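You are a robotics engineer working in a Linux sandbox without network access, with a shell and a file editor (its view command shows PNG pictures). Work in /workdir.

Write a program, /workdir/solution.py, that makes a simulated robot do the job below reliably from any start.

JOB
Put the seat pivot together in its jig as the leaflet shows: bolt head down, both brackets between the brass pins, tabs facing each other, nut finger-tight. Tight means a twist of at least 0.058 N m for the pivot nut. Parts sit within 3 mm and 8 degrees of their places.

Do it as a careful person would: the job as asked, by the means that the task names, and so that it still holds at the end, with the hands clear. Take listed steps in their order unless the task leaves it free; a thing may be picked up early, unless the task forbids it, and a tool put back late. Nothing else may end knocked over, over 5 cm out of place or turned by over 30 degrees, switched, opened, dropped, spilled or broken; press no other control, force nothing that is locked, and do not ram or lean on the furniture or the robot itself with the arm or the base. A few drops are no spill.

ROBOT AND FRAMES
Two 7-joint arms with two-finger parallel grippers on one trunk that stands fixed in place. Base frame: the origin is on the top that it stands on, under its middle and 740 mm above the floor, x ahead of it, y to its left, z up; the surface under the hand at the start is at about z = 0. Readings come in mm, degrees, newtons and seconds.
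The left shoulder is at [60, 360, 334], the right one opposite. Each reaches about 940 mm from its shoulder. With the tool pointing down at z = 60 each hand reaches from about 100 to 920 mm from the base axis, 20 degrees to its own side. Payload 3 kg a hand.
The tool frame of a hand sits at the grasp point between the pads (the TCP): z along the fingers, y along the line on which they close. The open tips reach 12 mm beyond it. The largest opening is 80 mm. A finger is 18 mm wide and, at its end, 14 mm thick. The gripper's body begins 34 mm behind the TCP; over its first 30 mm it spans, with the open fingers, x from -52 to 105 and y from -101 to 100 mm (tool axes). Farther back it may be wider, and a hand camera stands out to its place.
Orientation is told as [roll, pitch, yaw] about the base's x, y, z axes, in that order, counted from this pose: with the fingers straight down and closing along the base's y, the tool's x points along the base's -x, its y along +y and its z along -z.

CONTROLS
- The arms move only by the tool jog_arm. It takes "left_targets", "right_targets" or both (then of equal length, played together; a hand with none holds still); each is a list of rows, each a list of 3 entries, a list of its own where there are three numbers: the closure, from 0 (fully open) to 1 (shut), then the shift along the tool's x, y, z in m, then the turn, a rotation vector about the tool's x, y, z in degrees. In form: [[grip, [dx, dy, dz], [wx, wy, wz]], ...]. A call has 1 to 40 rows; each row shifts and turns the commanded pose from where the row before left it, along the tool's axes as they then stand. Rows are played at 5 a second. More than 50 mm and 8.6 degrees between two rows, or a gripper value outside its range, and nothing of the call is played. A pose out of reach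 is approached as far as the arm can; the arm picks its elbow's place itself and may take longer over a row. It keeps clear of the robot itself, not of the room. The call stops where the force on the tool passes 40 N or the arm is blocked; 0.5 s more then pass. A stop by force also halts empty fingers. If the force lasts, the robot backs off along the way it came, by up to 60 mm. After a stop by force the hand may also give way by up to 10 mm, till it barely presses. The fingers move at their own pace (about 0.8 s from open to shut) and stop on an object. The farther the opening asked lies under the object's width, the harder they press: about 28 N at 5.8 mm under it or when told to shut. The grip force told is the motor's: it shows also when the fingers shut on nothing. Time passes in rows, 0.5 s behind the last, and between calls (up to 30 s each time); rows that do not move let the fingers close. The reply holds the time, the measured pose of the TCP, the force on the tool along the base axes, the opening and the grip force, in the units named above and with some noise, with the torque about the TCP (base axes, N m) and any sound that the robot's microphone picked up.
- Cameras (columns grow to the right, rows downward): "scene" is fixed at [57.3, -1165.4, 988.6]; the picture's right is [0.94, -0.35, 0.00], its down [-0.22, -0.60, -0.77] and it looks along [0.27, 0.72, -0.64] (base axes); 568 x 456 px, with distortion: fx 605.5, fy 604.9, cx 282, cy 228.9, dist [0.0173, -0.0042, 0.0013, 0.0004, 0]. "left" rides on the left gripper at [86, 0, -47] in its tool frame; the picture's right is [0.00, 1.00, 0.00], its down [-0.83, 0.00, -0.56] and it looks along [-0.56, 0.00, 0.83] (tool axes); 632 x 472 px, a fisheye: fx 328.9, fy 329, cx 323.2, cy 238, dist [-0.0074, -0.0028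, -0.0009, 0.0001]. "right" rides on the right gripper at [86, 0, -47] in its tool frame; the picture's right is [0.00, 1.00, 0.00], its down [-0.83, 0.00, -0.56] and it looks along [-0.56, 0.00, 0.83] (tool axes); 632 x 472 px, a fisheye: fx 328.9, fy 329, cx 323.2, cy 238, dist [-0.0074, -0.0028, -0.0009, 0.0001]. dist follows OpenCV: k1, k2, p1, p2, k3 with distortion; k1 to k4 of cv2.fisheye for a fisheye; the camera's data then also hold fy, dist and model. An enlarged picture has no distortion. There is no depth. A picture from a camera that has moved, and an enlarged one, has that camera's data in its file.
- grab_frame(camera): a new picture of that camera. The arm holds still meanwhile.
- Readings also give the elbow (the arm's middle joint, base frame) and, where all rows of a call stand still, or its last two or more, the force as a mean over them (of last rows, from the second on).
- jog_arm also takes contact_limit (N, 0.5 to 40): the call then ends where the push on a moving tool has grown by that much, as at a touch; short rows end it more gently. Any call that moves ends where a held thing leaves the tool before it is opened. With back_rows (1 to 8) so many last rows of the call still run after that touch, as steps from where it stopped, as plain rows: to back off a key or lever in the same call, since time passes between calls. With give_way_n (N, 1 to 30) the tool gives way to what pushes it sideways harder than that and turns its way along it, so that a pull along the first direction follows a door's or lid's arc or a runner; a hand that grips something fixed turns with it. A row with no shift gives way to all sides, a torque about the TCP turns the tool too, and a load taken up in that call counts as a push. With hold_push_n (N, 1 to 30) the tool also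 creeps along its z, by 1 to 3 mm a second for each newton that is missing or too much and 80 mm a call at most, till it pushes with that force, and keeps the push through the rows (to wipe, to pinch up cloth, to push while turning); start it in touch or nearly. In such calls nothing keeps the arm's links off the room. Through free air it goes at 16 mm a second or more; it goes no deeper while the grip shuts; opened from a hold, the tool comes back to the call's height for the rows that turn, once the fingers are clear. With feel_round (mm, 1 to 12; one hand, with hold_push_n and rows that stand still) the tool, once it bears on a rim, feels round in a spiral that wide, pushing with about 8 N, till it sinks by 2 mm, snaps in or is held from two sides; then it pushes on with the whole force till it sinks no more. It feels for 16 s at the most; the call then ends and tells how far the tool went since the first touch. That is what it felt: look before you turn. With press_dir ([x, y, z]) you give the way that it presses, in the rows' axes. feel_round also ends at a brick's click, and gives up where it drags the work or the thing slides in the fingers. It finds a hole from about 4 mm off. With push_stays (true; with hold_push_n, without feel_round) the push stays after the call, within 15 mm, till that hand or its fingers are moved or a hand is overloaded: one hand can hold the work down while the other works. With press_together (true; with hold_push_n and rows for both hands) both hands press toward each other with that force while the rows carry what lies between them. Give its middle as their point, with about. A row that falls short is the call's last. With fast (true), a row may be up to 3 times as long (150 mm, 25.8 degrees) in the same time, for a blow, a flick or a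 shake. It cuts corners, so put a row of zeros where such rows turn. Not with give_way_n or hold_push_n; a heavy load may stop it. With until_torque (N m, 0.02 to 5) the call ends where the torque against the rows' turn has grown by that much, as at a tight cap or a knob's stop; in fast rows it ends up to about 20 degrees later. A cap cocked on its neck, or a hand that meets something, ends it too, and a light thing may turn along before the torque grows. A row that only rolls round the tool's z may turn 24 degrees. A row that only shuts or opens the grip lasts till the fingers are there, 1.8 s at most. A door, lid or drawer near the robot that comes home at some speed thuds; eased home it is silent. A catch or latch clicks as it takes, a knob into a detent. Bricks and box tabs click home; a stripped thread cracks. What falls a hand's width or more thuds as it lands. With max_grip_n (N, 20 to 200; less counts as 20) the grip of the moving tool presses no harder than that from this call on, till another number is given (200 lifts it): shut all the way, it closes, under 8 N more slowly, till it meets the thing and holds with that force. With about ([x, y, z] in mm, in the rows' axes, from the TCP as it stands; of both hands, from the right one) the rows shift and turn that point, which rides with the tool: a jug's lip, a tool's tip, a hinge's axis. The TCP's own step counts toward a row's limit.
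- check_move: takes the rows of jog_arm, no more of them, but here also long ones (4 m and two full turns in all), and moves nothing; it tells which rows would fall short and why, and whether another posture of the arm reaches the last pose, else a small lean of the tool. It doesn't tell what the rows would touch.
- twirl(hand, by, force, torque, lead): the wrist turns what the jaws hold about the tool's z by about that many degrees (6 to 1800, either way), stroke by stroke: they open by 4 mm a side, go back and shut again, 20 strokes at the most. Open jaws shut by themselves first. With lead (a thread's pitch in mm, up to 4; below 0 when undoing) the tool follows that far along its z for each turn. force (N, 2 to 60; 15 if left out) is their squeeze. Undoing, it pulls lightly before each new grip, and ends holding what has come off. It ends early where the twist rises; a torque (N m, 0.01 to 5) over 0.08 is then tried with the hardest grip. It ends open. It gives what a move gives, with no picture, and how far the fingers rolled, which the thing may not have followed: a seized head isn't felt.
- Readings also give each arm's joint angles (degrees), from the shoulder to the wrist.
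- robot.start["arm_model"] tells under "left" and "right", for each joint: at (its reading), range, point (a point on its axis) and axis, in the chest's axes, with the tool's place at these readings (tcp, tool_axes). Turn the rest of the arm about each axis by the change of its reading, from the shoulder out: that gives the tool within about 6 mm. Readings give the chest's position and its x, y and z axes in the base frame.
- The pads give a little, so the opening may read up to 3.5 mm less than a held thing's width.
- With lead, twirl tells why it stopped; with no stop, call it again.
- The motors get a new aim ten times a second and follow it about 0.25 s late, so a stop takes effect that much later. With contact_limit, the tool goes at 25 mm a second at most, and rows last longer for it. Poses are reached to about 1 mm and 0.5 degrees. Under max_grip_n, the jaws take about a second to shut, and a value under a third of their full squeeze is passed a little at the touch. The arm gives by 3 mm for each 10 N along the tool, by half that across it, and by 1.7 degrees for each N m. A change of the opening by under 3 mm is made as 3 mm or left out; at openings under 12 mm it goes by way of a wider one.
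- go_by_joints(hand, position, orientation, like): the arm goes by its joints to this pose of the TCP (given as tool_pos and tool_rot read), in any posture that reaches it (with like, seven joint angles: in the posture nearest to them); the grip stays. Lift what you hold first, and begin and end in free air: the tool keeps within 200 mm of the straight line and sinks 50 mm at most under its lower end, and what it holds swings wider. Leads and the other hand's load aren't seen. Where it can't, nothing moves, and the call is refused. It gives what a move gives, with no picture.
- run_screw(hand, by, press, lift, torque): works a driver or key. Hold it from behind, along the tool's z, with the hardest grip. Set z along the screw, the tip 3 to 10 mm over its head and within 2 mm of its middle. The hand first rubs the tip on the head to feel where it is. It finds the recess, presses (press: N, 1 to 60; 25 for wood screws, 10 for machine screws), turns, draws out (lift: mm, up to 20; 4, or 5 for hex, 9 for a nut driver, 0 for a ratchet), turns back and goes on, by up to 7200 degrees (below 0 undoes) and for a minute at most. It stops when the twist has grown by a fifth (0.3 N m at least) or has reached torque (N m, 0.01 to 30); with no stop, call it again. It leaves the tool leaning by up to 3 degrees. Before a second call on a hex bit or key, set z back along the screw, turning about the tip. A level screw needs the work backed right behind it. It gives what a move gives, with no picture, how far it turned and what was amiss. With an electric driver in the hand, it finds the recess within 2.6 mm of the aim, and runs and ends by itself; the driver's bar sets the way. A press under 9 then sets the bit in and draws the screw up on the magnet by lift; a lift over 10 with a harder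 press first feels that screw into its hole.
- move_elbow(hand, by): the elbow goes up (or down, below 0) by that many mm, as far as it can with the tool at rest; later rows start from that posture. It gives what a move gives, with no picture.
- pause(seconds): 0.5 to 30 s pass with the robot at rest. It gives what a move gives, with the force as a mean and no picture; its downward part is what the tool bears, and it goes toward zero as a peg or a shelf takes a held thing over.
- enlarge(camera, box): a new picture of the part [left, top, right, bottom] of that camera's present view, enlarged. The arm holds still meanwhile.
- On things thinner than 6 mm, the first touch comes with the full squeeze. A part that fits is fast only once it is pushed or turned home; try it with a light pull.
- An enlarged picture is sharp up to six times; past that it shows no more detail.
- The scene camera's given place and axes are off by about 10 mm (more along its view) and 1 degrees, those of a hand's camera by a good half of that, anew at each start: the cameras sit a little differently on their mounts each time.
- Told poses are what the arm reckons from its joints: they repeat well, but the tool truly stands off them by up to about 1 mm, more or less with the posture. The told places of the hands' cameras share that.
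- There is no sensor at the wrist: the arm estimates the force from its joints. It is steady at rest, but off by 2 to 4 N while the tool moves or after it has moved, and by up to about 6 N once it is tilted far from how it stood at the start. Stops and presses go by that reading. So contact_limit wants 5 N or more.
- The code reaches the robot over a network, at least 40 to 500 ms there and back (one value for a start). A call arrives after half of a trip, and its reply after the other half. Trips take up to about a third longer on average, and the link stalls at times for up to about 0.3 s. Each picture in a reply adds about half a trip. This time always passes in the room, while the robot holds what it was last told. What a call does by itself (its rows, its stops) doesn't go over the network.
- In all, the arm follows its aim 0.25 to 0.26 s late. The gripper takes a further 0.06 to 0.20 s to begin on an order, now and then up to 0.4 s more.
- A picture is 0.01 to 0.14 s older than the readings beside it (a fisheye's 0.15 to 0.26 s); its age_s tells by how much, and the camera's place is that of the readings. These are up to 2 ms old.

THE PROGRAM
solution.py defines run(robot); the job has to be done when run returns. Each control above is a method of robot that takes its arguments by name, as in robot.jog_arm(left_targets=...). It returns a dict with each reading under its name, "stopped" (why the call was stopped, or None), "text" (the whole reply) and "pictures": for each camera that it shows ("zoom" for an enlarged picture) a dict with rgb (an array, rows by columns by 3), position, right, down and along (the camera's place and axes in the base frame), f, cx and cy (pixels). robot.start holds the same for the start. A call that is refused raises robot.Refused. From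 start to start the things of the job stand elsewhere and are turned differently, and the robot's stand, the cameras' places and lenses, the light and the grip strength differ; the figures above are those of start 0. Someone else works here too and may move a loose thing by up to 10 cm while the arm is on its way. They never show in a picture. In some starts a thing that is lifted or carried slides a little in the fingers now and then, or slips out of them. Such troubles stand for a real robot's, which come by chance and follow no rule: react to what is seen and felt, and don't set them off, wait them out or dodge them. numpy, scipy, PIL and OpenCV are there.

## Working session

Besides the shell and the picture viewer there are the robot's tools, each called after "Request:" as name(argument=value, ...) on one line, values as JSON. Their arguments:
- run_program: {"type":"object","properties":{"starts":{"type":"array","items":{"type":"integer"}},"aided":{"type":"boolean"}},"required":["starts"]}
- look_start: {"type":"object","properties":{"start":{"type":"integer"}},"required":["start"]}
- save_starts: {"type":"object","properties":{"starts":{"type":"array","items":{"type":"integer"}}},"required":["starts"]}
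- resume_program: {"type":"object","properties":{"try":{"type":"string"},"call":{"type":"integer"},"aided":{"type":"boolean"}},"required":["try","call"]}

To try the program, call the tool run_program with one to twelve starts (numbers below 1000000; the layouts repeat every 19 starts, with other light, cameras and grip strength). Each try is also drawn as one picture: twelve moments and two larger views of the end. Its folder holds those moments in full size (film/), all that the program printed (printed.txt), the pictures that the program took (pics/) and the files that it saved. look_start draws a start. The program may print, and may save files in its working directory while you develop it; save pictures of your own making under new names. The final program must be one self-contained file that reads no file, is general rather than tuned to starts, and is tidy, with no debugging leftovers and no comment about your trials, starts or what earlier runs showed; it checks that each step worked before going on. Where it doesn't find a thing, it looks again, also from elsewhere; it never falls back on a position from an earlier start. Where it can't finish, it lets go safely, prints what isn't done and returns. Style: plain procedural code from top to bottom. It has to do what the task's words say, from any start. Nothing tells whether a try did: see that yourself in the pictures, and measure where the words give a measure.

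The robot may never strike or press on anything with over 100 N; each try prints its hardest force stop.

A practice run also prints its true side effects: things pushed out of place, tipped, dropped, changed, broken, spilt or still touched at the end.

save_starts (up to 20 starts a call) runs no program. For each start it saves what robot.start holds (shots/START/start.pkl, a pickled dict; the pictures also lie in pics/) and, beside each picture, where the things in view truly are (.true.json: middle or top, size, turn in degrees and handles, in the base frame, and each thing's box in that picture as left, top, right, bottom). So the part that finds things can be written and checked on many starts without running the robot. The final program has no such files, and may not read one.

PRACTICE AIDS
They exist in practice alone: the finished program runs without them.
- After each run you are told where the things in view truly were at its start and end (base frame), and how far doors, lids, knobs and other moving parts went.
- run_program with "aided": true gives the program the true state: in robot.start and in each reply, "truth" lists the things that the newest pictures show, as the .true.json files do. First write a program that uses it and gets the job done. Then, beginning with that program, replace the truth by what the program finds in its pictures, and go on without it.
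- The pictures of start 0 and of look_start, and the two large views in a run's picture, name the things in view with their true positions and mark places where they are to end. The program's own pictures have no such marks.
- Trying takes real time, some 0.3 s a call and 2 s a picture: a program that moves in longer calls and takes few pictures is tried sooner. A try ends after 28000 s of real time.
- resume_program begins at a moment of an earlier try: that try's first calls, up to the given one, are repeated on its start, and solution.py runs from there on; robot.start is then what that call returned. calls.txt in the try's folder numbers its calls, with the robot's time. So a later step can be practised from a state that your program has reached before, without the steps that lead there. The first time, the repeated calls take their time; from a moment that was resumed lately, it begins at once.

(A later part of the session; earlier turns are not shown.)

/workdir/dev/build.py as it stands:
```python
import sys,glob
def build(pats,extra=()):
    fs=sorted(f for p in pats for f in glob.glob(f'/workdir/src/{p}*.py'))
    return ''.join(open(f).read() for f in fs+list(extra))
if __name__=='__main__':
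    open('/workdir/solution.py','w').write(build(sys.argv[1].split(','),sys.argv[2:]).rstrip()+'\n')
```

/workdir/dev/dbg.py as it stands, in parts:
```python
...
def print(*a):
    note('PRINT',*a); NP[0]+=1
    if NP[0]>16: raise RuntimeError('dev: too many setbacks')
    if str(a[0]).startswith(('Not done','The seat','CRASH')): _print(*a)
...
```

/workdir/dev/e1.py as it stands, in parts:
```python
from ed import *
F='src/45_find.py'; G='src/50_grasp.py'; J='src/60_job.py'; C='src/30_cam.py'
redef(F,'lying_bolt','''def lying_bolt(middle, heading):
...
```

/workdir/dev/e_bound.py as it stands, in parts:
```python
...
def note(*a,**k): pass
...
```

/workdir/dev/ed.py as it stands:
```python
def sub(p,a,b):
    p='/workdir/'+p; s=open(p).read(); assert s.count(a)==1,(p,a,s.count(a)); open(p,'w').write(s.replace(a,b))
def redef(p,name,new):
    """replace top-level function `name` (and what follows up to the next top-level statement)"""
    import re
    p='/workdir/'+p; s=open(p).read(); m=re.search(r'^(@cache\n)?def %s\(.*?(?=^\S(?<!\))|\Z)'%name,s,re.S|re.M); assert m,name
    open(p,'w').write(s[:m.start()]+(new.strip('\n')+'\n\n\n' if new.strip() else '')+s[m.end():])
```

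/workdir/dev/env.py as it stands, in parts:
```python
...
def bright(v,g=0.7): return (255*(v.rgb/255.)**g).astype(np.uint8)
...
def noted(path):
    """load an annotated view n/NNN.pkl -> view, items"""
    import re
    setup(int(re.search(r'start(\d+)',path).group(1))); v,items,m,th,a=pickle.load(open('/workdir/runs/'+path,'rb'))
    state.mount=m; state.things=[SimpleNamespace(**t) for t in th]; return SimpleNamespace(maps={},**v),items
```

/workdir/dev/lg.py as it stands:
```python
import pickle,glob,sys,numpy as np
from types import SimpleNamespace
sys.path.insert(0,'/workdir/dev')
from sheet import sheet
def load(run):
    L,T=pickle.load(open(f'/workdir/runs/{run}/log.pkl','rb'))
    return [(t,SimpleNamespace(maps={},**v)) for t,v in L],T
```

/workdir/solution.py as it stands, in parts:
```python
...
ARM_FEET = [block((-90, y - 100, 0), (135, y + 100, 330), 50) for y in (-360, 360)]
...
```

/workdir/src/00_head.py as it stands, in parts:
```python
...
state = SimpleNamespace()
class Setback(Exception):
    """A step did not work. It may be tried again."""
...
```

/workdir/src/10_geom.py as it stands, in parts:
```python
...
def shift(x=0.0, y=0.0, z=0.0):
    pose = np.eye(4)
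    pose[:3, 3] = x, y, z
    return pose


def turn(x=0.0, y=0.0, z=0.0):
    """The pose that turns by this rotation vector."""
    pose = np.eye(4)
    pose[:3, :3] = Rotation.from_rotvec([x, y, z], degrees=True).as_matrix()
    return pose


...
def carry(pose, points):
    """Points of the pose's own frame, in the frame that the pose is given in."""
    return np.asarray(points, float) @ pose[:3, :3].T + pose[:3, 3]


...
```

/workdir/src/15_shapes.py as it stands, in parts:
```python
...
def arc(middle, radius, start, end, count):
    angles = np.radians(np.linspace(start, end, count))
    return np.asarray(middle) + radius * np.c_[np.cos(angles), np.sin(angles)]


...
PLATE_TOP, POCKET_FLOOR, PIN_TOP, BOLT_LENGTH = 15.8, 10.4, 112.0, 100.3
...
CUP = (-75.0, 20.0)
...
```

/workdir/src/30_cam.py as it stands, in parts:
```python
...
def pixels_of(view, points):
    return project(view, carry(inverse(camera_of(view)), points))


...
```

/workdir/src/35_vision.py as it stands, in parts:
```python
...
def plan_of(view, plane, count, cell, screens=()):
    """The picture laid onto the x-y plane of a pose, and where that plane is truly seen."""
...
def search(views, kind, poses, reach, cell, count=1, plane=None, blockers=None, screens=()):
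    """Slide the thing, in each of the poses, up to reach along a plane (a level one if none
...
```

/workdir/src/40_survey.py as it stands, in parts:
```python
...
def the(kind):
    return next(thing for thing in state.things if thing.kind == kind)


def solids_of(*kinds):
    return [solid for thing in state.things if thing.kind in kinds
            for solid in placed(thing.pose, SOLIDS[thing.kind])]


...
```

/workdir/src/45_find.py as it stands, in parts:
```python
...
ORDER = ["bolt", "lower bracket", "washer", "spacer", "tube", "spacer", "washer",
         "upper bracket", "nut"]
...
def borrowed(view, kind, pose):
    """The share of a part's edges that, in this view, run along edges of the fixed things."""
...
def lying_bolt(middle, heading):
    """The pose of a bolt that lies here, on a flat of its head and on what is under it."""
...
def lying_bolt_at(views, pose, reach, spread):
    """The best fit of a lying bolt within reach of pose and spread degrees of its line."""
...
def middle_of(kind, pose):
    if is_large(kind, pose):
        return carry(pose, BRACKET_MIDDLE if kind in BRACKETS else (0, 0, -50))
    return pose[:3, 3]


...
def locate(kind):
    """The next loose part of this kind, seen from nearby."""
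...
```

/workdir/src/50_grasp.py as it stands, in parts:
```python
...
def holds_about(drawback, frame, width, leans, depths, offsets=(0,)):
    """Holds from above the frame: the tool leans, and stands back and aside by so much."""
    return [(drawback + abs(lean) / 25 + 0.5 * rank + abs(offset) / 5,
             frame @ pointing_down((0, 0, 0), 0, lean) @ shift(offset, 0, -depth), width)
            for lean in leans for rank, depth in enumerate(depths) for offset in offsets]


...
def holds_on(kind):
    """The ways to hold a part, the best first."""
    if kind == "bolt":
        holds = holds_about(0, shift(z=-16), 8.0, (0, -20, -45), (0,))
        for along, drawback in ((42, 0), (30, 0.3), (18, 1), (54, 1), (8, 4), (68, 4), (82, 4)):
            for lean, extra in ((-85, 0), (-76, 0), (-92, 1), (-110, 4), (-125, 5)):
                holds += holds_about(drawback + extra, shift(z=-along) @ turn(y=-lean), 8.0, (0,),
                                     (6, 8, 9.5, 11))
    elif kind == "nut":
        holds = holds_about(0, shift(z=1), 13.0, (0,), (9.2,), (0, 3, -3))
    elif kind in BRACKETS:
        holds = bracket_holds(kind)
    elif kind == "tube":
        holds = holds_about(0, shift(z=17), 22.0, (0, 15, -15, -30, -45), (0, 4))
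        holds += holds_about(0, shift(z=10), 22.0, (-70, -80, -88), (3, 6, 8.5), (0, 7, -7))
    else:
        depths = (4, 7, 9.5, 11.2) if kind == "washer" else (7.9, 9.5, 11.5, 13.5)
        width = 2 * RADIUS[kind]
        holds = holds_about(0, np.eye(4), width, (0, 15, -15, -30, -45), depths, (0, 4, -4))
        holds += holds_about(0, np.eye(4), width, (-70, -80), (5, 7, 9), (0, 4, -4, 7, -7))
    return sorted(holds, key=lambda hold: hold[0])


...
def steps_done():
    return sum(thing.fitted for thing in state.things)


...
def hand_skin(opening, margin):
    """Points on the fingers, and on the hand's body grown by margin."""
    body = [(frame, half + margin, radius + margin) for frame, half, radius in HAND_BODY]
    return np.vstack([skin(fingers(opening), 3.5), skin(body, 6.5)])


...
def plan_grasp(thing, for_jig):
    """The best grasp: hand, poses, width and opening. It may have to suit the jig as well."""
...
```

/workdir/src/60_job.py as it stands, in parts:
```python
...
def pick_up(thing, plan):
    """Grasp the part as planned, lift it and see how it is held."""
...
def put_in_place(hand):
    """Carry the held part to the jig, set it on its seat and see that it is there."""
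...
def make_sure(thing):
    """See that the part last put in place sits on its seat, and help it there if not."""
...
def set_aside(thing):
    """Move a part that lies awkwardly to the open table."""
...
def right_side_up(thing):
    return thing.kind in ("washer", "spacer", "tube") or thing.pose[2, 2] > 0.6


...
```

```bash
cd /workdir && cat src/25_move* src/30_cam* | grep -v '^$'; python3 dev/t.py
```

```text
# ---------------------------------------------------------------- moving
def command(name, **arguments):
    """Call one of the robot's controls and keep its readings."""
    try:
        reply = getattr(state.robot, name)(**arguments)
    except state.robot.Refused as refusal:
        raise Refusal("%s was refused: %s" % (name, refusal))
    if "left_tool_pos" in reply:
        state.reading = reply
    return reply
def joints_of(hand):
    return np.array(state.reading[hand + "_joint angles"], float)
def tool_pose(hand):
    roll, pitch, yaw = state.reading[hand + "_tool_rot"]
    return (shift(*state.reading[hand + "_tool_pos"])
            @ turn(z=yaw) @ turn(y=pitch) @ turn(x=roll) @ turn(y=180))
def rows_through(hand, poses, length=45.0):
    rows, start = [], tool_pose(hand)
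    for end in poses:
        for pose in steps(start, end, length, 8.0):
            way = inverse(start) @ pose
            rows.append([state.grip[hand], (way[:3, 3] / 1000).tolist(), twist_of(way).tolist()])
            start = pose
    return rows
def play(hand, rows, **options):
    """Play rows of any number. Returns why they were stopped, or None."""
    for i in range(0, len(rows), 40):
        stopped = command("jog_arm", **{hand + "_targets": rows[i:i + 40]}, **options)["stopped"]
        if stopped:
            return stopped
    return None
def still(hand, count=1):
    return [[state.grip[hand], [0.0] * 3, [0.0] * 3]] * count
def glide(hand, *poses, length=45.0):
    """Move the tool in straight lines through free air."""
    for way in (poses, poses[-1:]):
        stopped = play(hand, rows_through(hand, way, length) + still(hand))
        if stopped:
            break
        if np.linalg.norm(tool_pose(hand)[:3, 3] - poses[-1][:3, 3]) < 4:
            return
    raise Setback("the %s hand did not get there: %s" % (hand, stopped))
def by_joints(hand, joints):
    """Go to a posture in one joint move. Returns False where the robot refuses it."""
    pose, before = pose_at(hand, joints), joints_of(hand)
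    angles = Rotation.from_matrix((pose @ turn(y=180))[:3, :3]).as_euler("xyz", True)
    try:
        stopped = command("go_by_joints", hand=hand, position=pose[:3, 3].tolist(),
                          orientation=angles.tolist(), like=joints.tolist())["stopped"] or ""
    except Refusal:
        note("refused", joints_of(hand), joints, pose[:3, 3], arm_room(hand, joints[None], True)[0])
        return False
    if "force" in stopped or "blocked" in stopped:
        state.bumps += 1
        if state.bumps > 3:
            raise GiveUp("the %s arm runs into something" % hand)
        by_joints(hand, before)
    if stopped or np.linalg.norm(tool_pose(hand)[:3, 3] - pose[:3, 3]) > 8:
        raise Setback("the %s arm was stopped: %s" % (hand, stopped))
    return True
def follow(hand, end):
    """Keep to the straight joint move to end, in stretches. One that is refused is jogged, if
    it is a short last one or does not lead closer to the robot itself."""
    swing = np.abs(end - joints_of(hand)) * (1, 1, 1, 1, 1, 1, 0.6)
    way = np.linspace(joints_of(hand), end, int(np.ceil(swing.max() / 6 - 0.15)) + 1)[1:]
    while len(way):
        longest = int(np.ceil(len(way) / np.ceil(len(way) / 12)))
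        for count in sorted({longest, (longest + 1) // 2, min(longest, 2)}, reverse=True):
            if by_joints(hand, way[count - 1]):
                break
        else:
            rest = inverse(tool_pose(hand)) @ pose_at(hand, end)
            now, then = arm_room(hand, np.array([joints_of(hand), way[count - 1]]), True)[:, 1]
            if np.linalg.norm(rest[:3, 3]) < 160 and np.linalg.norm(twist_of(rest)) < 20:
                count = len(way)
            elif then < min(70, now - 3):
                raise Setback("the %s arm may not go there" % hand)
            glide(hand, *[pose_at(hand, joints) for joints in way[:count]], length=25)
            note("jogged", joints_of(hand) - way[count - 1])
        way = way[count:]
def go_to_posture(hand, goal):
    try:
        for end in joint_way(hand, goal):
            follow(hand, end)
    except Setback:
        if state.held[hand] is None or holding(hand):
            state.unreached[hand].append(goal)
        raise
def park(hand):
    if np.abs(joints_of(hand) - PARKED)[:6].max() > 15:
        go_to_posture(hand, PARKED)
def travel(hand, *poses):
    """Go to the first pose, in a posture that also passes through the others."""
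    park(OTHER[hand])
    cost, goal = best_posture(hand, poses)
    if not np.isfinite(cost):
        raise Setback("out of the %s arm's reach" % hand)
    go_to_posture(hand, goal)
def set_opening(hand, opening):
    state.grip[hand] = float(np.clip(1 - opening / 80, 0, 1))
    play(hand, still(hand, 2))
def begin(robot):
    state.robot, state.reading = robot, robot.start
    state.grip = dict.fromkeys(HANDS, 0.0)
    state.held = dict.fromkeys(HANDS)
    state.unreached = {hand: [] for hand in HANDS}
    state.mount = {hand: np.eye(4) for hand in HANDS}
    state.camera_in_tool = {
        hand: inverse(tool_pose(hand)) @ as_view(robot.start["pictures"][hand], hand).told
        for hand in HANDS}
    state.things, state.leads, state.duds, state.lost_at = [], [], [], None
    state.bumps, state.tight = 0, False
# ---------------------------------------------------------------- pictures
def as_view(picture, hand):
    """A picture with what is needed to measure in it."""
    u, _, v = np.linalg.svd(np.array([picture["right"], picture["down"], picture["along"]]).T)
    told = shift(*picture["position"])
    told[:3, :3] = u @ v
    return SimpleNamespace(
        rgb=picture["rgb"], told=told, hand=hand, tool=tool_pose(hand), maps={},
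        opening=state.reading[hand + "_finger_gap"], dist=picture.get("dist"),
        focal=np.array([picture["f"], picture.get("fy", picture["f"])]),
        middle=np.array([picture["cx"], picture["cy"]]))
def camera_of(view):
    return view.told @ state.mount[view.hand]
def project(view, points):
    """Pixels of points that are given in the camera's frame."""
    flat, depth = points[..., :2], points[..., 2:]
    if view.dist is None:
        return flat / np.maximum(depth, 1e-3) * view.focal + view.middle
    angle = np.arctan2(np.linalg.norm(flat, axis=-1, keepdims=True), depth)
    bent = angle * np.polyval(np.r_[view.dist[::-1], 1], angle ** 2)
    return unit(flat) * bent * view.focal + view.middle
def pixels_of(view, points):
    return project(view, carry(inverse(camera_of(view)), points))
def in_frame(view, pixels, margin=4):
    size = np.array(view.rgb.shape[1::-1])
    return ((pixels > margin) & (pixels < size - 1 - margin)).all(-1)
def present_view(hand):
    """The hand camera's lens and place as it now stands, without a new picture."""
    view = as_view(state.robot.start["pictures"][hand], hand)
    view.told = tool_pose(hand) @ state.camera_in_tool[hand]
    return view
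def enlarge(hand, box):
    return as_view(command("enlarge", camera=hand, box=box)["pictures"]["zoom"], hand)
def close_up(hand, point, radius):
    """An enlarged picture of the ball of this radius round point."""
    view = present_view(hand)
    middle = pixels_of(view, point)
    half = radius / np.linalg.norm(point - camera_of(view)[:3, 3]) * view.focal[0]
    low = np.maximum(middle - max(half, 30), 0)
    high = np.minimum(middle + max(half, 30), view.rgb.shape[1::-1])
    if (high - low < 20).any():
        raise Setback("the place to look at is out of the camera's view")
    view = enlarge(hand, [*low.tolist(), *high.tolist()])
    view.target = point
    return view
def viewing_pose(point, yaw, distance, slant, lean=0.0):
    """The tool pose whose camera sees point from this distance, slant degrees off plumb."""
    eye = shift(*point) @ turn(z=yaw) @ turn(y=-slant) @ shift(z=distance)
    return pointing_down(eye[:3, 3], yaw, lean) @ shift(*-CAMERA_PLACE)
def obstruction(eye, point, solids):
    """From 0, where the line of sight keeps well clear of the solids, to 1 where it is cut."""
    line = point + np.linspace(20, np.linalg.norm(eye - point), 60)[:, None] * unit(eye - point)
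    return np.clip(1 - distance_to(solids, line).min() / 10, 0, 1)
def go_to_look(hands, point, distance, slant, yaws, leave_out=()):
    """Bring a hand camera to see point, from the first of the yaws that suits. Returns both."""
    options = []
    for hand in hands:
        points = hand_points(hand, 12)
        for rank, yaw in enumerate(yaws):
            for extra, least_slant, lean in ((0, 0, 0), (0, 0, -25), (50, 0, 0), (50, 0, -25),
                                             (55, 40, 0), (55, 40, 25), (130, 0, -25), (130, 40, 0)):
                pose = viewing_pose(point, yaw, distance + extra, max(slant, least_slant), lean)
                if hand_room(points, [pose], obstacles()) > 25:
                    cost, goal = best_posture(hand, [pose])
                    eye = carry(pose, CAMERA_PLACE)
                    cost += 8 * obstruction(eye, point, obstacles(leave_out) + ARM_FEET) ** 2
                    cost += 0.3 * rank + extra / 40 + abs(lean) / 50 + 2 * hands.index(hand)
                    options.append((cost, hand, yaw, goal))
                    if cost < 2 + 0.3 * rank:
                        break
            if options and min(option[0] for option in options) < 1.5 + 0.3 * rank:
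                break
    for cost, hand, yaw, goal in sorted(options, key=lambda option: option[0])[:4]:
        if np.isfinite(cost):
            try:
                park(OTHER[hand])
                go_to_posture(hand, goal)
                play(hand, still(hand))
                return hand, yaw
            except Setback as setback:
                print("Trying another view:", setback)
    raise Setback("no place to look from")
028_start8 c89 pivot bolt [359, -104, 11] yaw -52 tilt 99 [(np.float64(0.81), [359.0, -104.0, 10.0], 97), (0.72, [326.0, 118.0, 108.0], 0), (np.float64(0.49), [398.0, -58.0, 5.0], 91)] 6
grasp cost 3.5042499099674274
   right [ -7.   7. -53.] 95 1.0 0
   [421. 203.   4.] 97 (np.float64(0.36628176322447364), array([ 51.4,  42.6,   2.7, 104.8,   1.7,  13.5,  43. ])) 0
028_start12 c86 pivot bolt [337, -34, 5] yaw 67 tilt 92 [(np.float64(0.73), [388.0, 44.0, 5.0], 91), (0.72, [318.0, 220.0, 108.0], 0), (np.float64(0.71), [393.0, 47.0, 5.0], 91)] 6
grasp cost inf
027_start19 c88 pivot bolt [459, -132, 15] yaw -73 tilt 103 [(0.72, [423.0, 204.0, 108.0], 0), (np.float64(0.52), [342.0, 71.0, 12.0], 90), (np.float64(0.51), [344.0, 86.0, 13.0], 91)] 6
027_start22 c88 pivot bolt [371, -85, 18] yaw 180 tilt 96 [(np.float64(0.84), [372.0, -85.0, 17.0], 96), (np.float64(0.8), [371.0, -84.0, 17.0], 96), (0.72, [334.0, 136.0, 108.0], 0)] 6
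grasp cost 2.4364927028888435
   right [ -7.   4. -29.] 95 1.0 0
   [350. 300. 100.] 0 (np.float64(1.5931417613016405), array([28.9, 71.4, 33.2, 67.1, 50.3, 80.4, 53. ])) 1
027_start24 c87 pivot bolt [373, -40, 11] yaw 40 tilt 85 [(np.float64(0.81), [374.0, -39.0, 10.0], 86), (np.float64(0.75), [238.0, 21.0, 12.0], 90), (np.float64(0.75), [312.0, 1.0, 5.0], 91)] 6
grasp cost 2.3061090548904537
   right [ -7.   4. -41.] 95 1.0 0
   [ 530. -480.  100.] 0 (np.float64(1.5260598655903257), array([-52.4,  35.9,  12.8, 127.2,  74.7,  81.9,  19. ])) 1
```

```bash
cd /workdir && cat > dev/t2.py <<'E'
exec(open('/workdir/dev/env.py').read())
import glob,re
ims=[]
for run,P in [('028_start12',(337,-34,5)),('027_start19',(459,-132,15)),('028_start8',(359,-104,11))]:
    n=[re.search(r'\[(\d+)\]',l).group(1) for l in open(f'/workdir/runs/{run}/notes.txt') if 'around' in l][0]
    v,_=noted(f'{run}/n/{int(n):03d}.pkl')
    im=bright(v).copy(); u=pixels_of(v,np.array(P,float)); cv2.circle(im,(int(u[0]),int(u[1])),5,(0,255,0),1); ims.append(im); print(im.shape)
h=min(i.shape[0] for i in ims)
cv2.imwrite('/workdir/v/a.png',np.hstack([i[:h] for i in ims])[...,::-1])
E
python3 dev/t2.py
```

```text
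(632, 632, 3)
(632, 632, 3)
(632, 632, 3)
```

View /workdir/v/a.png

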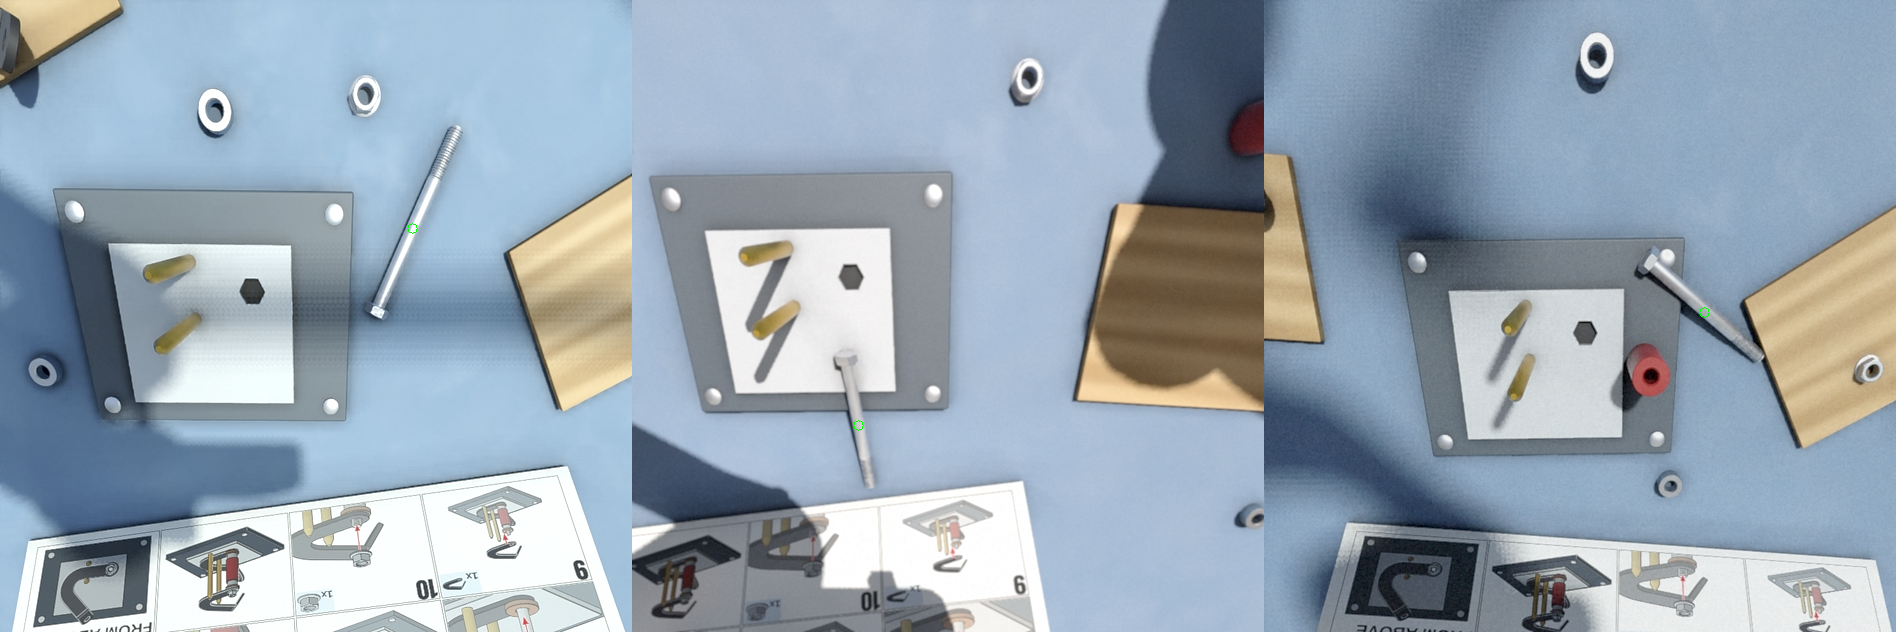

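```bash
cd /workdir/dev && cat ed.py && cat > e.py <<'E'
from ed import *
redef('src/45_find.py','bolt_sightings','''def pale_bars(view):
    """The places where the picture shows a bar like the bolt, paler than what lies on both
    sides of it: a list of (strength from 0 to 1, middle, heading)."""
    plane, cell, count = shift(*view.target[:2], 8), 1.6, 150
    plan, seen = plan_of(view, plane, count, cell, solids_of("leaflet") + ARM_FEET)
    pale, strengths = cv2.GaussianBlur(plan.min(2), (0, 0), 0.8), []
    for way in arc((0, 0), 1, 0, 177, 60):
        sides = [ndimage.shift(pale, side * way * (1, -1), order=1) for side in (-4.2, 4.2)]
        line = np.zeros((65, 65), np.float32)
        cv2.line(line, *(tuple(np.round(32 + end * way).astype(int)) for end in (-31, 31)), 1)
        ridge = np.clip((pale - np.maximum(*sides)) / 0.15, 0, 1) * seen
        strengths.append(cv2.filter2D(ridge, -1, line / line.sum()))
    strength, ways = np.max(strengths, 0), np.argmax(strengths, 0)
    rows, columns = np.nonzero((strength == cv2.dilate(strength, np.ones((9, 9)))) & (strength > 0.3))
    bars = [(float(strength[row, column]), carry(plane, cell * np.array([column - count, row - count, 0])),
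             3.0 * ways[row, column]) for row, column in zip(rows, columns)]
    return sorted(bars, key=lambda bar: -bar[0])[:5]


def bolt_sightings(views):
    """Where the bolt may be, by pictures from above: a list of (merit, kind, pose)."""
    found = [(0.72, "bolt", the("board").pose @ shift(*CUP, 8 + BOLT_LENGTH))]
    for view in views:
        for strength, middle, heading in pale_bars(view):
            support, pose = lying_bolt_at([view], lying_bolt(middle, heading), 22, 3)
            note("bar", strength, middle, heading, support, middle_of("bolt", pose))
            found.append((support + 0.6 * strength - borrowed(view, "bolt", pose), "bolt", pose))
    return found
''')
E
python3 e.py; cd ..; sed -n 1,35p src/00_head.py
```

```text
def sub(p,a,b):
    p='/workdir/'+p; s=open(p).read(); assert s.count(a)==1,(p,a,s.count(a)); open(p,'w').write(s.replace(a,b))
def redef(p,name,new):
    """replace top-level function `name` (and what follows up to the next top-level statement)"""
    import re
    p='/workdir/'+p; s=open(p).read(); m=re.search(r'^(@cache\n)?def %s\(.*?(?=^\S(?<!\))|\Z)'%name,s,re.S|re.M); assert m,name
    open(p,'w').write(s[:m.start()]+(new.strip('\n')+'\n\n\n' if new.strip() else '')+s[m.end():])
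"""Assemble the seat pivot in its jig.

Order, from the leaflet: bolt (head in the hexagon pocket), lower bracket (tab
up), washer, spacer, tube, spacer, washer, upper bracket (tab down), nut.

Lengths are in mm and angles in degrees. A pose is a 4 x 4 matrix, in the base
frame unless its name says otherwise.
"""
from functools import cache
from types import SimpleNamespace

import cv2
import numpy as np
from scipy.optimize import least_squares
from scipy.spatial.transform import Rotation

HANDS = ("left", "right")
OTHER = {"left": "right", "right": "left"}

# What the program knows: the robot, its last readings and the things it has seen.
state = SimpleNamespace()


class Setback(Exception):
    """A step did not work. It may be tried again."""


class GiveUp(Exception):
    """The job cannot be finished."""


class Refusal(Setback):
    """The robot refused a call, and nothing moved."""
```

```bash
cd /workdir/dev && cat > e.py <<'E'
from ed import *
sub('src/00_head.py','from scipy.optimize import','from scipy import ndimage\nfrom scipy.optimize import')
E
python3 e.py; cd ..; python3 dev/t.py
```

```text
bar 0.8645803332328796 [342.3 -34.2   8. ] 120.0 0.44822314381599426 [331.4 -35.9  13.2]
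bar 0.8627451062202454 [ 358.3 -103.     8. ] 54.0 0.40610355138778687 [ 358.9 -103.5   10.4]
bar 0.8627451062202454 [ 359.9 -101.4    8. ] 54.0 0.4053839445114136 [ 358.9 -103.5   10.4]
bar 0.7927563786506653 [ 510.3 -293.4    8. ] 84.0 0.3969799280166626 [ 511.  -313.7    5.3]
bar 0.7568408846855164 [ 508.7 -307.8    8. ] 84.0 0.4082375764846802 [ 511.3 -308.6    5.3]
028_start8 c89 pivot bolt [359, -104, 11] yaw -52 tilt 99 [(np.float64(0.88), [359.0, -104.0, 10.0], 97), (np.float64(0.88), [359.0, -104.0, 10.0], 97), (0.72, [326.0, 118.0, 108.0], 0)] 4
grasp cost 3.5030249097342434
   right [ -7.   7. -53.] 95 1.0 0
   [421. 203.   4.] 97 (np.float64(0.36628444379453634), array([ 51.4,  42.6,   2.7, 104.8,   1.7,  13.5,  43. ])) 0
bar 0.9578157067298889 [335.9 -33.8   8. ] 156.0 0.5085882544517517 [336.1 -35.3   5.2]
bar 0.8465185165405273 [ 457.5 -149.     8. ] 90.0 0.33169975876808167 [ 443.1 -153.4   15.3]
bar 0.8465185165405273 [ 457.5 -147.4    8. ] 90.0 0.34211698174476624 [ 443.  -121.    15.3]
bar 0.8465185165405273 [ 457.5 -145.8    8. ] 90.0 0.3299283981323242 [ 443.1 -153.4   15.3]
bar 0.8465185165405273 [ 457.5 -144.2    8. ] 90.0 0.32951968908309937 [ 443.  -158.9   15.3]
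028_start12 c86 pivot bolt [337, -34, 5] yaw 67 tilt 92 [(np.float64(1.08), [336.0, -35.0, 5.0], 91), (0.72, [318.0, 220.0, 108.0], 0), (np.float64(0.6), [443.0, -153.0, 15.0], 91)] 4
grasp cost 1.5477207961517183
   right [ -8.   5. -41.] 95 1.0 0
   [ 470. -480.  100.] 0 (np.float64(1.0921900242989224), array([-46.7,  46. ,  10.6, 105.3,  35.7, 104.6,  23. ])) 1
bar 0.8647881150245667 [369.9  68.5   8. ] 84.0 0.4079223573207855 [343.5  85.7  13.3]
bar 0.8449187874794006 [371.5  81.3   8. ] 84.0 0.23369432985782623 [368.9  69.5  12. ]
bar 0.809264063835144 [352.3  71.7   8. ] 84.0 0.3546391260623932 [343.7  87.3  14.4]
bar 0.7760790586471558 [398.7  78.1   8. ] 87.0 0.25520309805870056 [407.2  67.   12. ]
bar 0.748622477054596 [353.9  87.7   8. ] 84.0 0.40081867575645447 [342.5  71.3  13.2]
027_start19 c88 pivot bolt [459, -132, 15] yaw -73 tilt 103 [(0.72, [423.0, 204.0, 108.0], 0), (np.float64(0.7), [369.0, 69.0, 12.0], 90), (np.float64(0.68), [407.0, 67.0, 12.0], 90)] 3
bar 1.0 [369.9 -79.7   8. ] 90.0 0.4342057406902313 [370.7 -84.5  17.3]
bar 1.0 [369.9 -78.1   8. ] 90.0 0.4339779019355774 [370.7 -84.5  17.3]
bar 1.0 [369.9 -76.5   8. ] 90.0 0.4334738552570343 [370.7 -84.5  17.3]
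bar 1.0 [369.9 -74.9   8. ] 90.0 0.4324420392513275 [370.7 -84.5  17.3]
bar 1.0 [369.9 -73.3   8. ] 90.0 0.4281025826931 [370.7 -84.5  17.3]
027_start22 c88 pivot bolt [371, -85, 18] yaw 180 tilt 96 [(np.float64(0.95), [371.0, -85.0, 17.0], 96), (np.float64(0.95), [371.0, -85.0, 17.0], 96), (np.float64(0.95), [371.0, -85.0, 17.0], 96)] 4
grasp cost 2.4765565118798305
   right [ -7.   4. -29.] 95 1.0 0
   [350. 300. 100.] 0 (np.float64(1.5931329251386726), array([28.9, 71.4, 33.2, 67.1, 50.3, 80.4, 53. ])) 1
bar 0.9988521337509155 [244.7  28.7   8. ] 114.0 0.38571515679359436 [238.3  21.1  12. ]
bar 0.9754831790924072 [375.9 -38.5   8. ] 129.0 0.39875516295433044 [373.6 -39.5  10.7]
bar 0.9670864343643188 [260.7  38.3   8. ] 117.0 0.3907497227191925 [237.6  22.6  12. ]
bar 0.9670864343643188 [259.1  41.5   8. ] 117.0 0.39209407567977905 [237.6  22.6  12. ]
bar 0.9670864343643188 [257.5  44.7   8. ] 117.0 0.38487499952316284 [238.3  21.1  12. ]
027_start24 c87 pivot bolt [373, -40, 11] yaw 40 tilt 85 [(np.float64(0.98), [374.0, -40.0, 11.0], 85), (np.float64(0.88), [238.0, 21.0, 12.0], 90), (np.float64(0.88), [238.0, 23.0, 12.0], 90)] 4
grasp cost 2.0962401865254945
   right [ -5.   3. -41.] 95 1.0 0
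   [ 560. -450.  100.] 0 (np.float64(1.5718866763808015), array([-62.3,  39.9,  28.6, 126.5,  73.3,  71.4,  21. ])) 1
```

```bash
cd /workdir/dev && cat > e.py <<'E'
from ed import *
redef('src/45_find.py','pale_bars','''def grey_bars(view):
    """The places where the picture shows a grey bar as wide and long as the bolt, as
    (strength from 0 to 1, middle, heading)."""
    plane, cell, count = shift(*view.target[:2], 8), 1.6, 150
    plan, seen = plan_of(view, plane, count, cell, solids_of("leaflet") + ARM_FEET)
    plan, strengths = cv2.GaussianBlur(plan, (0, 0), 0.8), []
    grey = seen * np.clip(2 - np.ptp(plan, axis=2) / 0.17, 0, 1)
    for way in arc((0, 0), 1, 0, 177, 60):
        one, other = [plan - cv2.warpAffine(plan, np.c_[np.eye(2), side * way[::-1] * (-1, 1)],
                                            plan.shape[:2]) for side in (-4, 4)]
        contrast = np.minimum((one ** 2).sum(2), (other ** 2).sum(2)) * ((one * other).sum(2) > 0)
        line = cv2.line(np.zeros((65, 65), np.float32),
                        *(np.round(32 + end * way).astype(int).tolist() for end in (-31, 31)), 1)
        strengths.append(cv2.filter2D(grey * contrast / (contrast + 0.02), -1, line / line.sum()))
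    strength, ways = np.max(strengths, 0), np.argmax(strengths, 0)
    rows, columns = np.nonzero((strength == cv2.dilate(strength, np.ones((11, 11)))) & (strength > 0.35))
    bars = [(float(strength[y, x]), carry(plane, cell * np.array([x - count, y - count, 0])),
             3.0 * ways[y, x]) for y, x in zip(rows, columns)]
    return sorted(bars, key=lambda bar: -bar[0])[:5]
''')
sub('src/45_find.py','in pale_bars(view)','in grey_bars(view)')
sub('src/00_head.py','from scipy import ndimage\n','')
E
python3 e.py; cd ..; python3 dev/t.py | grep -v '^  \|^grasp' | cut -c1-200
```

```text
bar 0.9325079917907715 [401.5 -53.4   8. ] 30.0 0.2903430759906769 [398.  -57.7   5.3]
bar 0.8433509469032288 [359.9 -99.8   8. ] 54.0 0.405551016330719 [ 358.9 -103.5   10.4]
bar 0.8422611355781555 [ 321.5 -341.4    8. ] 177.0 0.31311196088790894 [ 325.1 -341.6    5.3]
bar 0.7878818511962891 [329.5 -42.2   8. ] 120.0 0.4830484688282013 [331.3 -34.1   9.7]
bar 0.6242325901985168 [ 299.1 -339.8    8. ] 177.0 0.31153926253318787 [ 325.1 -341.6    5.3]
028_start8 c89 pivot bolt [359, -104, 11] yaw -52 tilt 99 [(np.float64(0.87), [359.0, -104.0, 10.0], 97), (0.72, [326.0, 118.0, 108.0], 0), (np.float64(0.66), [331.0, -34.0, 10.0], 97)] 4
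bar 0.9765433073043823 [398.3  52.6   8. ] 30.0 0.2766236364841461 [389.5  49.4  12. ]
bar 0.8481894731521606 [335.9 -33.8   8. ] 156.0 0.5085882544517517 [336.1 -35.3   5.2]
bar 0.669231653213501 [ 350.3 -163.4    8. ] 87.0 0.35223822116851805 [ 348.9 -150.5   23.5]
bar 0.6512944102287292 [ 262.3 -219.4    8. ] 111.0 0.2434956431388855 [ 257.7 -205.2    5.3]
bar 0.6491873860359192 [ 267.1 -232.2    8. ] 111.0 0.37674570083618164 [ 255.1 -210.4    9.9]
028_start12 c86 pivot bolt [337, -34, 5] yaw 67 tilt 92 [(np.float64(1.02), [336.0, -35.0, 5.0], 91), (0.72, [318.0, 220.0, 108.0], 0), (np.float64(0.59), [255.0, -210.0, 10.0], 86)] 4
bar 0.9582375288009644 [385.9  18.9   8. ] 177.0 0.31149545311927795 [398.7  21.2   9. ]
bar 0.8851139545440674 [449.9  73.3   8. ] 87.0 0.32691264152526855 [443.2  65.   12. ]
bar 0.789177417755127 [451.5  92.5   8. ] 87.0 0.3297097980976105 [443.1  65.   12. ]
bar 0.7676495909690857 [448.3  54.1   8. ] 87.0 0.32978764176368713 [443.1  65.   12. ]
bar 0.7026515603065491 [337.9  76.5   8. ] 87.0 0.32925286889076233 [342.5  71.6  12. ]
027_start19 c88 pivot bolt [459, -132, 15] yaw -73 tilt 103 [(0.72, [423.0, 204.0, 108.0], 0), (np.float64(0.59), [443.0, 65.0, 12.0], 90), (np.float64(0.57), [399.0, 21.0, 9.0], 96)] 4
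bar 0.923636257648468 [328.3 -54.1   8. ] 3.0 0.35566362738609314 [323.8 -54.5   5.3]
bar 0.9208832383155823 [369.9 -82.9   8. ] 90.0 0.4324093759059906 [370.7 -84.5  17.3]
bar 0.9208832383155823 [369.9 -81.3   8. ] 90.0 0.43515095114707947 [370.7 -84.5  17.3]
bar 0.9208832383155823 [369.9 -79.7   8. ] 90.0 0.4342057406902313 [370.7 -84.5  17.3]
bar 0.9078282713890076 [ 395.5 -238.1    8. ] 0.0 0.24805289506912231 [ 385.9 -242.2   15.3]
027_start22 c88 pivot bolt [371, -85, 18] yaw 180 tilt 96 [(np.float64(0.91), [371.0, -85.0, 17.0], 96), (np.float64(0.9), [371.0, -85.0, 17.0], 96), (np.float64(0.9), [371.0, -85.0, 17.0], 96)] 4
bar 0.9164029359817505 [305.5   1.5   8. ] 27.0 0.26749542355537415 [304.6  -2.9   5.3]
bar 0.8709750175476074 [ 446.3 -168.1    8. ] 90.0 0.35245949029922485 [ 444.3 -166.2   15.3]
bar 0.8709750175476074 [ 446.3 -166.5    8. ] 90.0 0.35285484790802 [ 444.3 -166.2   15.3]
bar 0.8626464605331421 [502.3  71.9   8. ] 99.0 0.4452703297138214 [512.2  47.    5.3]
bar 0.8625852465629578 [500.7  83.1   8. ] 99.0 0.4262029528617859 [507.9  66.3   5.3]
027_start24 c87 pivot bolt [373, -40, 11] yaw 40 tilt 85 [(np.float64(0.79), [305.0, -3.0, 5.0], 91), (0.72, [236.0, 176.0, 108.0], 0), (np.float64(0.7), [512.0, 47.0, 5.0], 91)] 4
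```

```bash
cd /workdir/dev && cat > e.py <<'E'
from ed import *
sub('src/45_find.py','''        contrast = np.minimum((one ** 2).sum(2), (other ** 2).sum(2)) * ((one * other).sum(2) > 0)
''','''        contrast = np.maximum(np.minimum(one, other), 0).max(2) ** 2
''')
sub('src/45_find.py','contrast + 0.02','contrast + 0.015')
E
python3 e.py; cd ..; python3 dev/t.py | grep -v '^  \|^grasp' | sed 's/np.float64//g; s/\(\.[0-9][0-9]\)[0-9]*/\1/g' | cut -c1-200
```

```text
bar 0.78 [ 355.1 -106.2    8. ] 54.0 0.40 [ 358.9 -103.5   10.4]
bar 0.50 [ 510.3 -298.2    8. ] 84.0 0.41 [ 511.3 -308.9    5.3]
bar 0.47 [ 508.7 -314.2    8. ] 84.0 0.48 [ 510.7 -316.2    5.3]
bar 0.45 [ 507.1 -328.6    8. ] 84.0 0.39 [ 511.2 -308.9    5.3]
bar 0.39 [ 399.9 -234.2    8. ] 144.0 0.24 [ 398.8 -245.7   20. ]
028_start8 c89 pivot bolt [359, -104, 11] yaw -52 tilt 99 [((0.84), [359.0, -104.0, 10.0], 97), (0.72, [326.0, 118.0, 108.0], 0), ((0.51), [511.0, -316.0, 5.0], 91)] 5
bar 0.83 [335.9 -33.8   8. ] 156.0 0.50 [336.1 -35.3   5.2]
bar 0.56 [ 348.7 -163.4    8. ] 90.0 0.35 [ 349.  -150.5   20.1]
028_start12 c86 pivot bolt [337, -34, 5] yaw 67 tilt 92 [((1.01), [336.0, -35.0, 5.0], 91), (0.72, [318.0, 220.0, 108.0], 0), ((0.35), [349.0, -151.0, 20.0], 90)] 3
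bar 0.61 [ 480.3 -129.9    8. ] 6.0 0.47 [ 459.4 -132.4   14. ]
bar 0.61 [ 464.3 -131.5    8. ] 6.0 0.48 [ 459.4 -132.4   14. ]
bar 0.35 [ 349.1 -169.9    8. ] 96.0 0.19 [ 345.8 -151.1   19.4]
bar 0.35 [ 350.7 -185.9    8. ] 93.0 0.25 [ 342.  -184.9   15.3]
bar 0.35 [ 352.3 -201.9    8. ] 96.0 0.21 [ 342.  -188.7   15.9]
027_start19 c88 pivot bolt [459, -132, 15] yaw -73 tilt 103 [((0.85), [459.0, -132.0, 14.0], 102), ((0.85), [459.0, -132.0, 14.0], 102), (0.72, [423.0, 204.0, 108.0], 0)] 5
bar 0.89 [369.9 -82.9   8. ] 90.0 0.43 [370.7 -84.5  17.3]
bar 0.89 [369.9 -81.3   8. ] 90.0 0.43 [370.7 -84.5  17.3]
bar 0.89 [369.9 -79.7   8. ] 90.0 0.43 [370.7 -84.5  17.3]
bar 0.65 [ 408.3 -190.1    8. ] 144.0 0.38 [ 399.6 -194.1   19.9]
bar 0.62 [ 483.5 -423.7    8. ] 90.0 0.38 [ 482.7 -416.6    5.3]
027_start22 c88 pivot bolt [371, -85, 18] yaw 180 tilt 96 [((0.89), [371.0, -85.0, 17.0], 96), ((0.89), [371.0, -85.0, 17.0], 96), ((0.89), [371.0, -85.0, 17.0], 96)] 4
bar 0.84 [375.9 -38.5   8. ] 129.0 0.39 [373.6 -39.5  10.7]
027_start24 c87 pivot bolt [373, -40, 11] yaw 40 tilt 85 [((0.9), [374.0, -40.0, 11.0], 85), (0.72, [236.0, 176.0, 108.0], 0)] 2
```

```bash
cd /workdir/dev && cat > e.py <<'E'
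from ed import *
sub('src/45_find.py','''            note("bar", strength, middle, heading, support, middle_of("bolt", pose))
''','')
sub('src/50_grasp.py','''        for along, drawback in ((42, 0), (30, 0.3), (18, 1), (54, 1), (8, 4), (68, 4), (82, 4)):
            for lean, extra in ((-85, 0), (-76, 0), (-92, 1), (-110, 4), (-125, 5)):
                holds += holds_about(drawback + extra, shift(z=-along) @ turn(y=-lean), 8.0, (0,),
                                     (6, 8, 9.5, 11))
''','''        for along in (42, 30, 18, 54, 8, 68, 82):
            for lean in (85, 76, 92, 65, 110, 125):
                frame = shift(z=-along) @ turn(y=lean)
                underside = carry(frame @ turn(y=180), hand_skin(16, 2))[:, 2].min()
                may_stand = lean < 95 and underside > 1 - BOLT_LENGTH
                holds += holds_about(abs(along - 42) / 25 + abs(lean - 82) / 20 + 3 * (not may_stand),
                                     frame, 8.0, (0,), (6, 8, 9.5, 11))
''')
redef('src/60_job.py','fit','''def fetch(kind):
    """Pick up the next part so that it can go into the jig, after moving it if it lies badly.

    Returns the hand that holds it.
    """
    for _ in range(4):
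        thing = locate(kind)
        plan = plan_grasp(thing, for_jig=True) if right_side_up(thing) else None
        if plan is not None:
            pick_up(thing, plan)
            return plan.hand
        set_aside(thing)
    raise Setback("the %s cannot be grasped so that it fits" % kind)


def fit(step):
    """Fetch the part of this step and put it in place."""
    if steps_done() == step:
        put_in_place(fetch(ORDER[step]))
    make_sure([thing for thing in state.things if thing.fitted][-1])
''')
E
python3 e.py; cd ..; python3 dev/t.py | sed 's/np.float64//g; s/\(\.[0-9][0-9]\)[0-9]*/\1/g' | cut -c1-160;  python3 dev/build.py 0,1,2,3,4,5,6 dev/dbg.py; ls runs/028_start8 runs/028_start12 runs/027_start19 | tr '\n' ' '; cat dev/sum.py
```

```text
028_start8 c89 pivot bolt [359, -104, 11] yaw -52 tilt 99 [((0.84), [359.0, -104.0, 10.0], 97), (0.72, [326.0, 118.0, 108.0], 0), ((0.51), [511.0, -316.0, 5.0],
grasp cost 6.13
   right [ -7.   7. -53.] 95 1.0 1
   [421. 203.   4.] 97 ((0.36), array([ 51.4,  42.6,   2.7, 104.8,   1.7,  13.5,  43. ])) 1
028_start12 c86 pivot bolt [337, -34, 5] yaw 67 tilt 92 [((1.01), [336.0, -35.0, 5.0], 91), (0.72, [318.0, 220.0, 108.0], 0), ((0.35), [349.0, -151.0, 20.0], 90
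grasp cost 1.69
   right [ -8.   5. -41.] 95 1.0 0
   [ 470. -480.  100.] 0 ((1.09), array([-46.7,  46. ,  10.6, 105.3,  35.7, 104.6,  23. ])) 1
027_start19 c88 pivot bolt [459, -132, 15] yaw -73 tilt 103 [((0.85), [459.0, -132.0, 14.0], 102), ((0.85), [459.0, -132.0, 14.0], 102), (0.72, [423.0, 204.0, 1
grasp cost 8.75
   right [ -6.   6. -47.] 55 0.8 1
   [556. 349.   4.] 102 ((0.96), array([ 71. ,  67.1, -27.1,  65.6,  53.7,  31.5, 103. ])) 2
027_start22 c88 pivot bolt [371, -85, 18] yaw 180 tilt 96 [((0.89), [371.0, -85.0, 17.0], 96), ((0.89), [371.0, -85.0, 17.0], 96), ((0.89), [371.0, -85.0, 17.0]
grasp cost 2.80
   right [ -7.   4. -29.] 95 1.0 0
   [350. 300. 100.] 0 ((1.59), array([28.9, 71.4, 33.2, 67.1, 50.3, 80.4, 53. ])) 2
027_start24 c87 pivot bolt [373, -40, 11] yaw 40 tilt 85 [((0.9), [374.0, -40.0, 11.0], 85), (0.72, [236.0, 176.0, 108.0], 0)] 2
grasp cost 2.24
   right [ -5.   3. -41.] 95 1.0 0
   [ 560. -450.  100.] 0 ((1.57), array([-62.3,  39.9,  28.6, 126.5,  73.3,  71.4,  21. ])) 1
runs/027_start19: calls.txt film film.png n notes.txt pics printed.txt solution.py state_327.pkl state_68.pkl state_85.pkl state_95.pkl truth.txt  runs/028_start12: calls.txt film film.png n notes.txt pics printed.txt solution.py state_172.pkl state_308.pkl state_68.pkl state_84.pkl state_90.pkl state_96.pkl truth.txt  runs/028_start8: calls.txt film film.png n notes.txt pics printed.txt solution.py state_103.pkl state_247.pkl state_68.pkl state_86.pkl state_97.pkl truth.txt """short summary of runs: python3 dev/sum.py first_run_number"""
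import sys,glob,re
for d in sorted(glob.glob('/workdir/runs/*')):
    if not int(sys.argv[1])<=int(d.split('/')[-1][:3])<=int((sys.argv+[999])[2]): continue
    try: L=open(d+'/notes.txt').read().split('\n')
    except: continue
    print('==',d.split('/')[-1],L[-2][:60])
    on=[]; tw=[]; seen=[]
    for l in L:
        m=re.search(r'\[(\d+)\] on bolt (\D+) ([\d.]+) (\S+)',l)
        if m: on.append('%s%s:%.2f/%.1f'%(m[2][:2],m[1],float(m[3]),float(m[4])))
        elif ' pressed ' in l: on.append('P'+re.search(r'\[.*?(\S+)\s*\]',l)[1])
        elif ' twirl ' in l: m=re.search(r'twirl (.*?) (-?[\d.]+) (\d+) \[.*?(\S+)\s*\]',l); tw.append((m[1][-9:],round(float(m[2])),float(m[4])))
        elif 'PRINT' in l and 'is assembled' not in l or 'STOPPED' in l or 'Error' in l: 
            k=re.sub(r'[\d.-]+','',l)[:70]
            if k not in seen and len(seen)<7: seen.append(k); print('  ',l[:130].replace('PRINT ',''))
    print('   ',' '.join(on),tw,'refused',sum(' refused ' in l for l in L))
```

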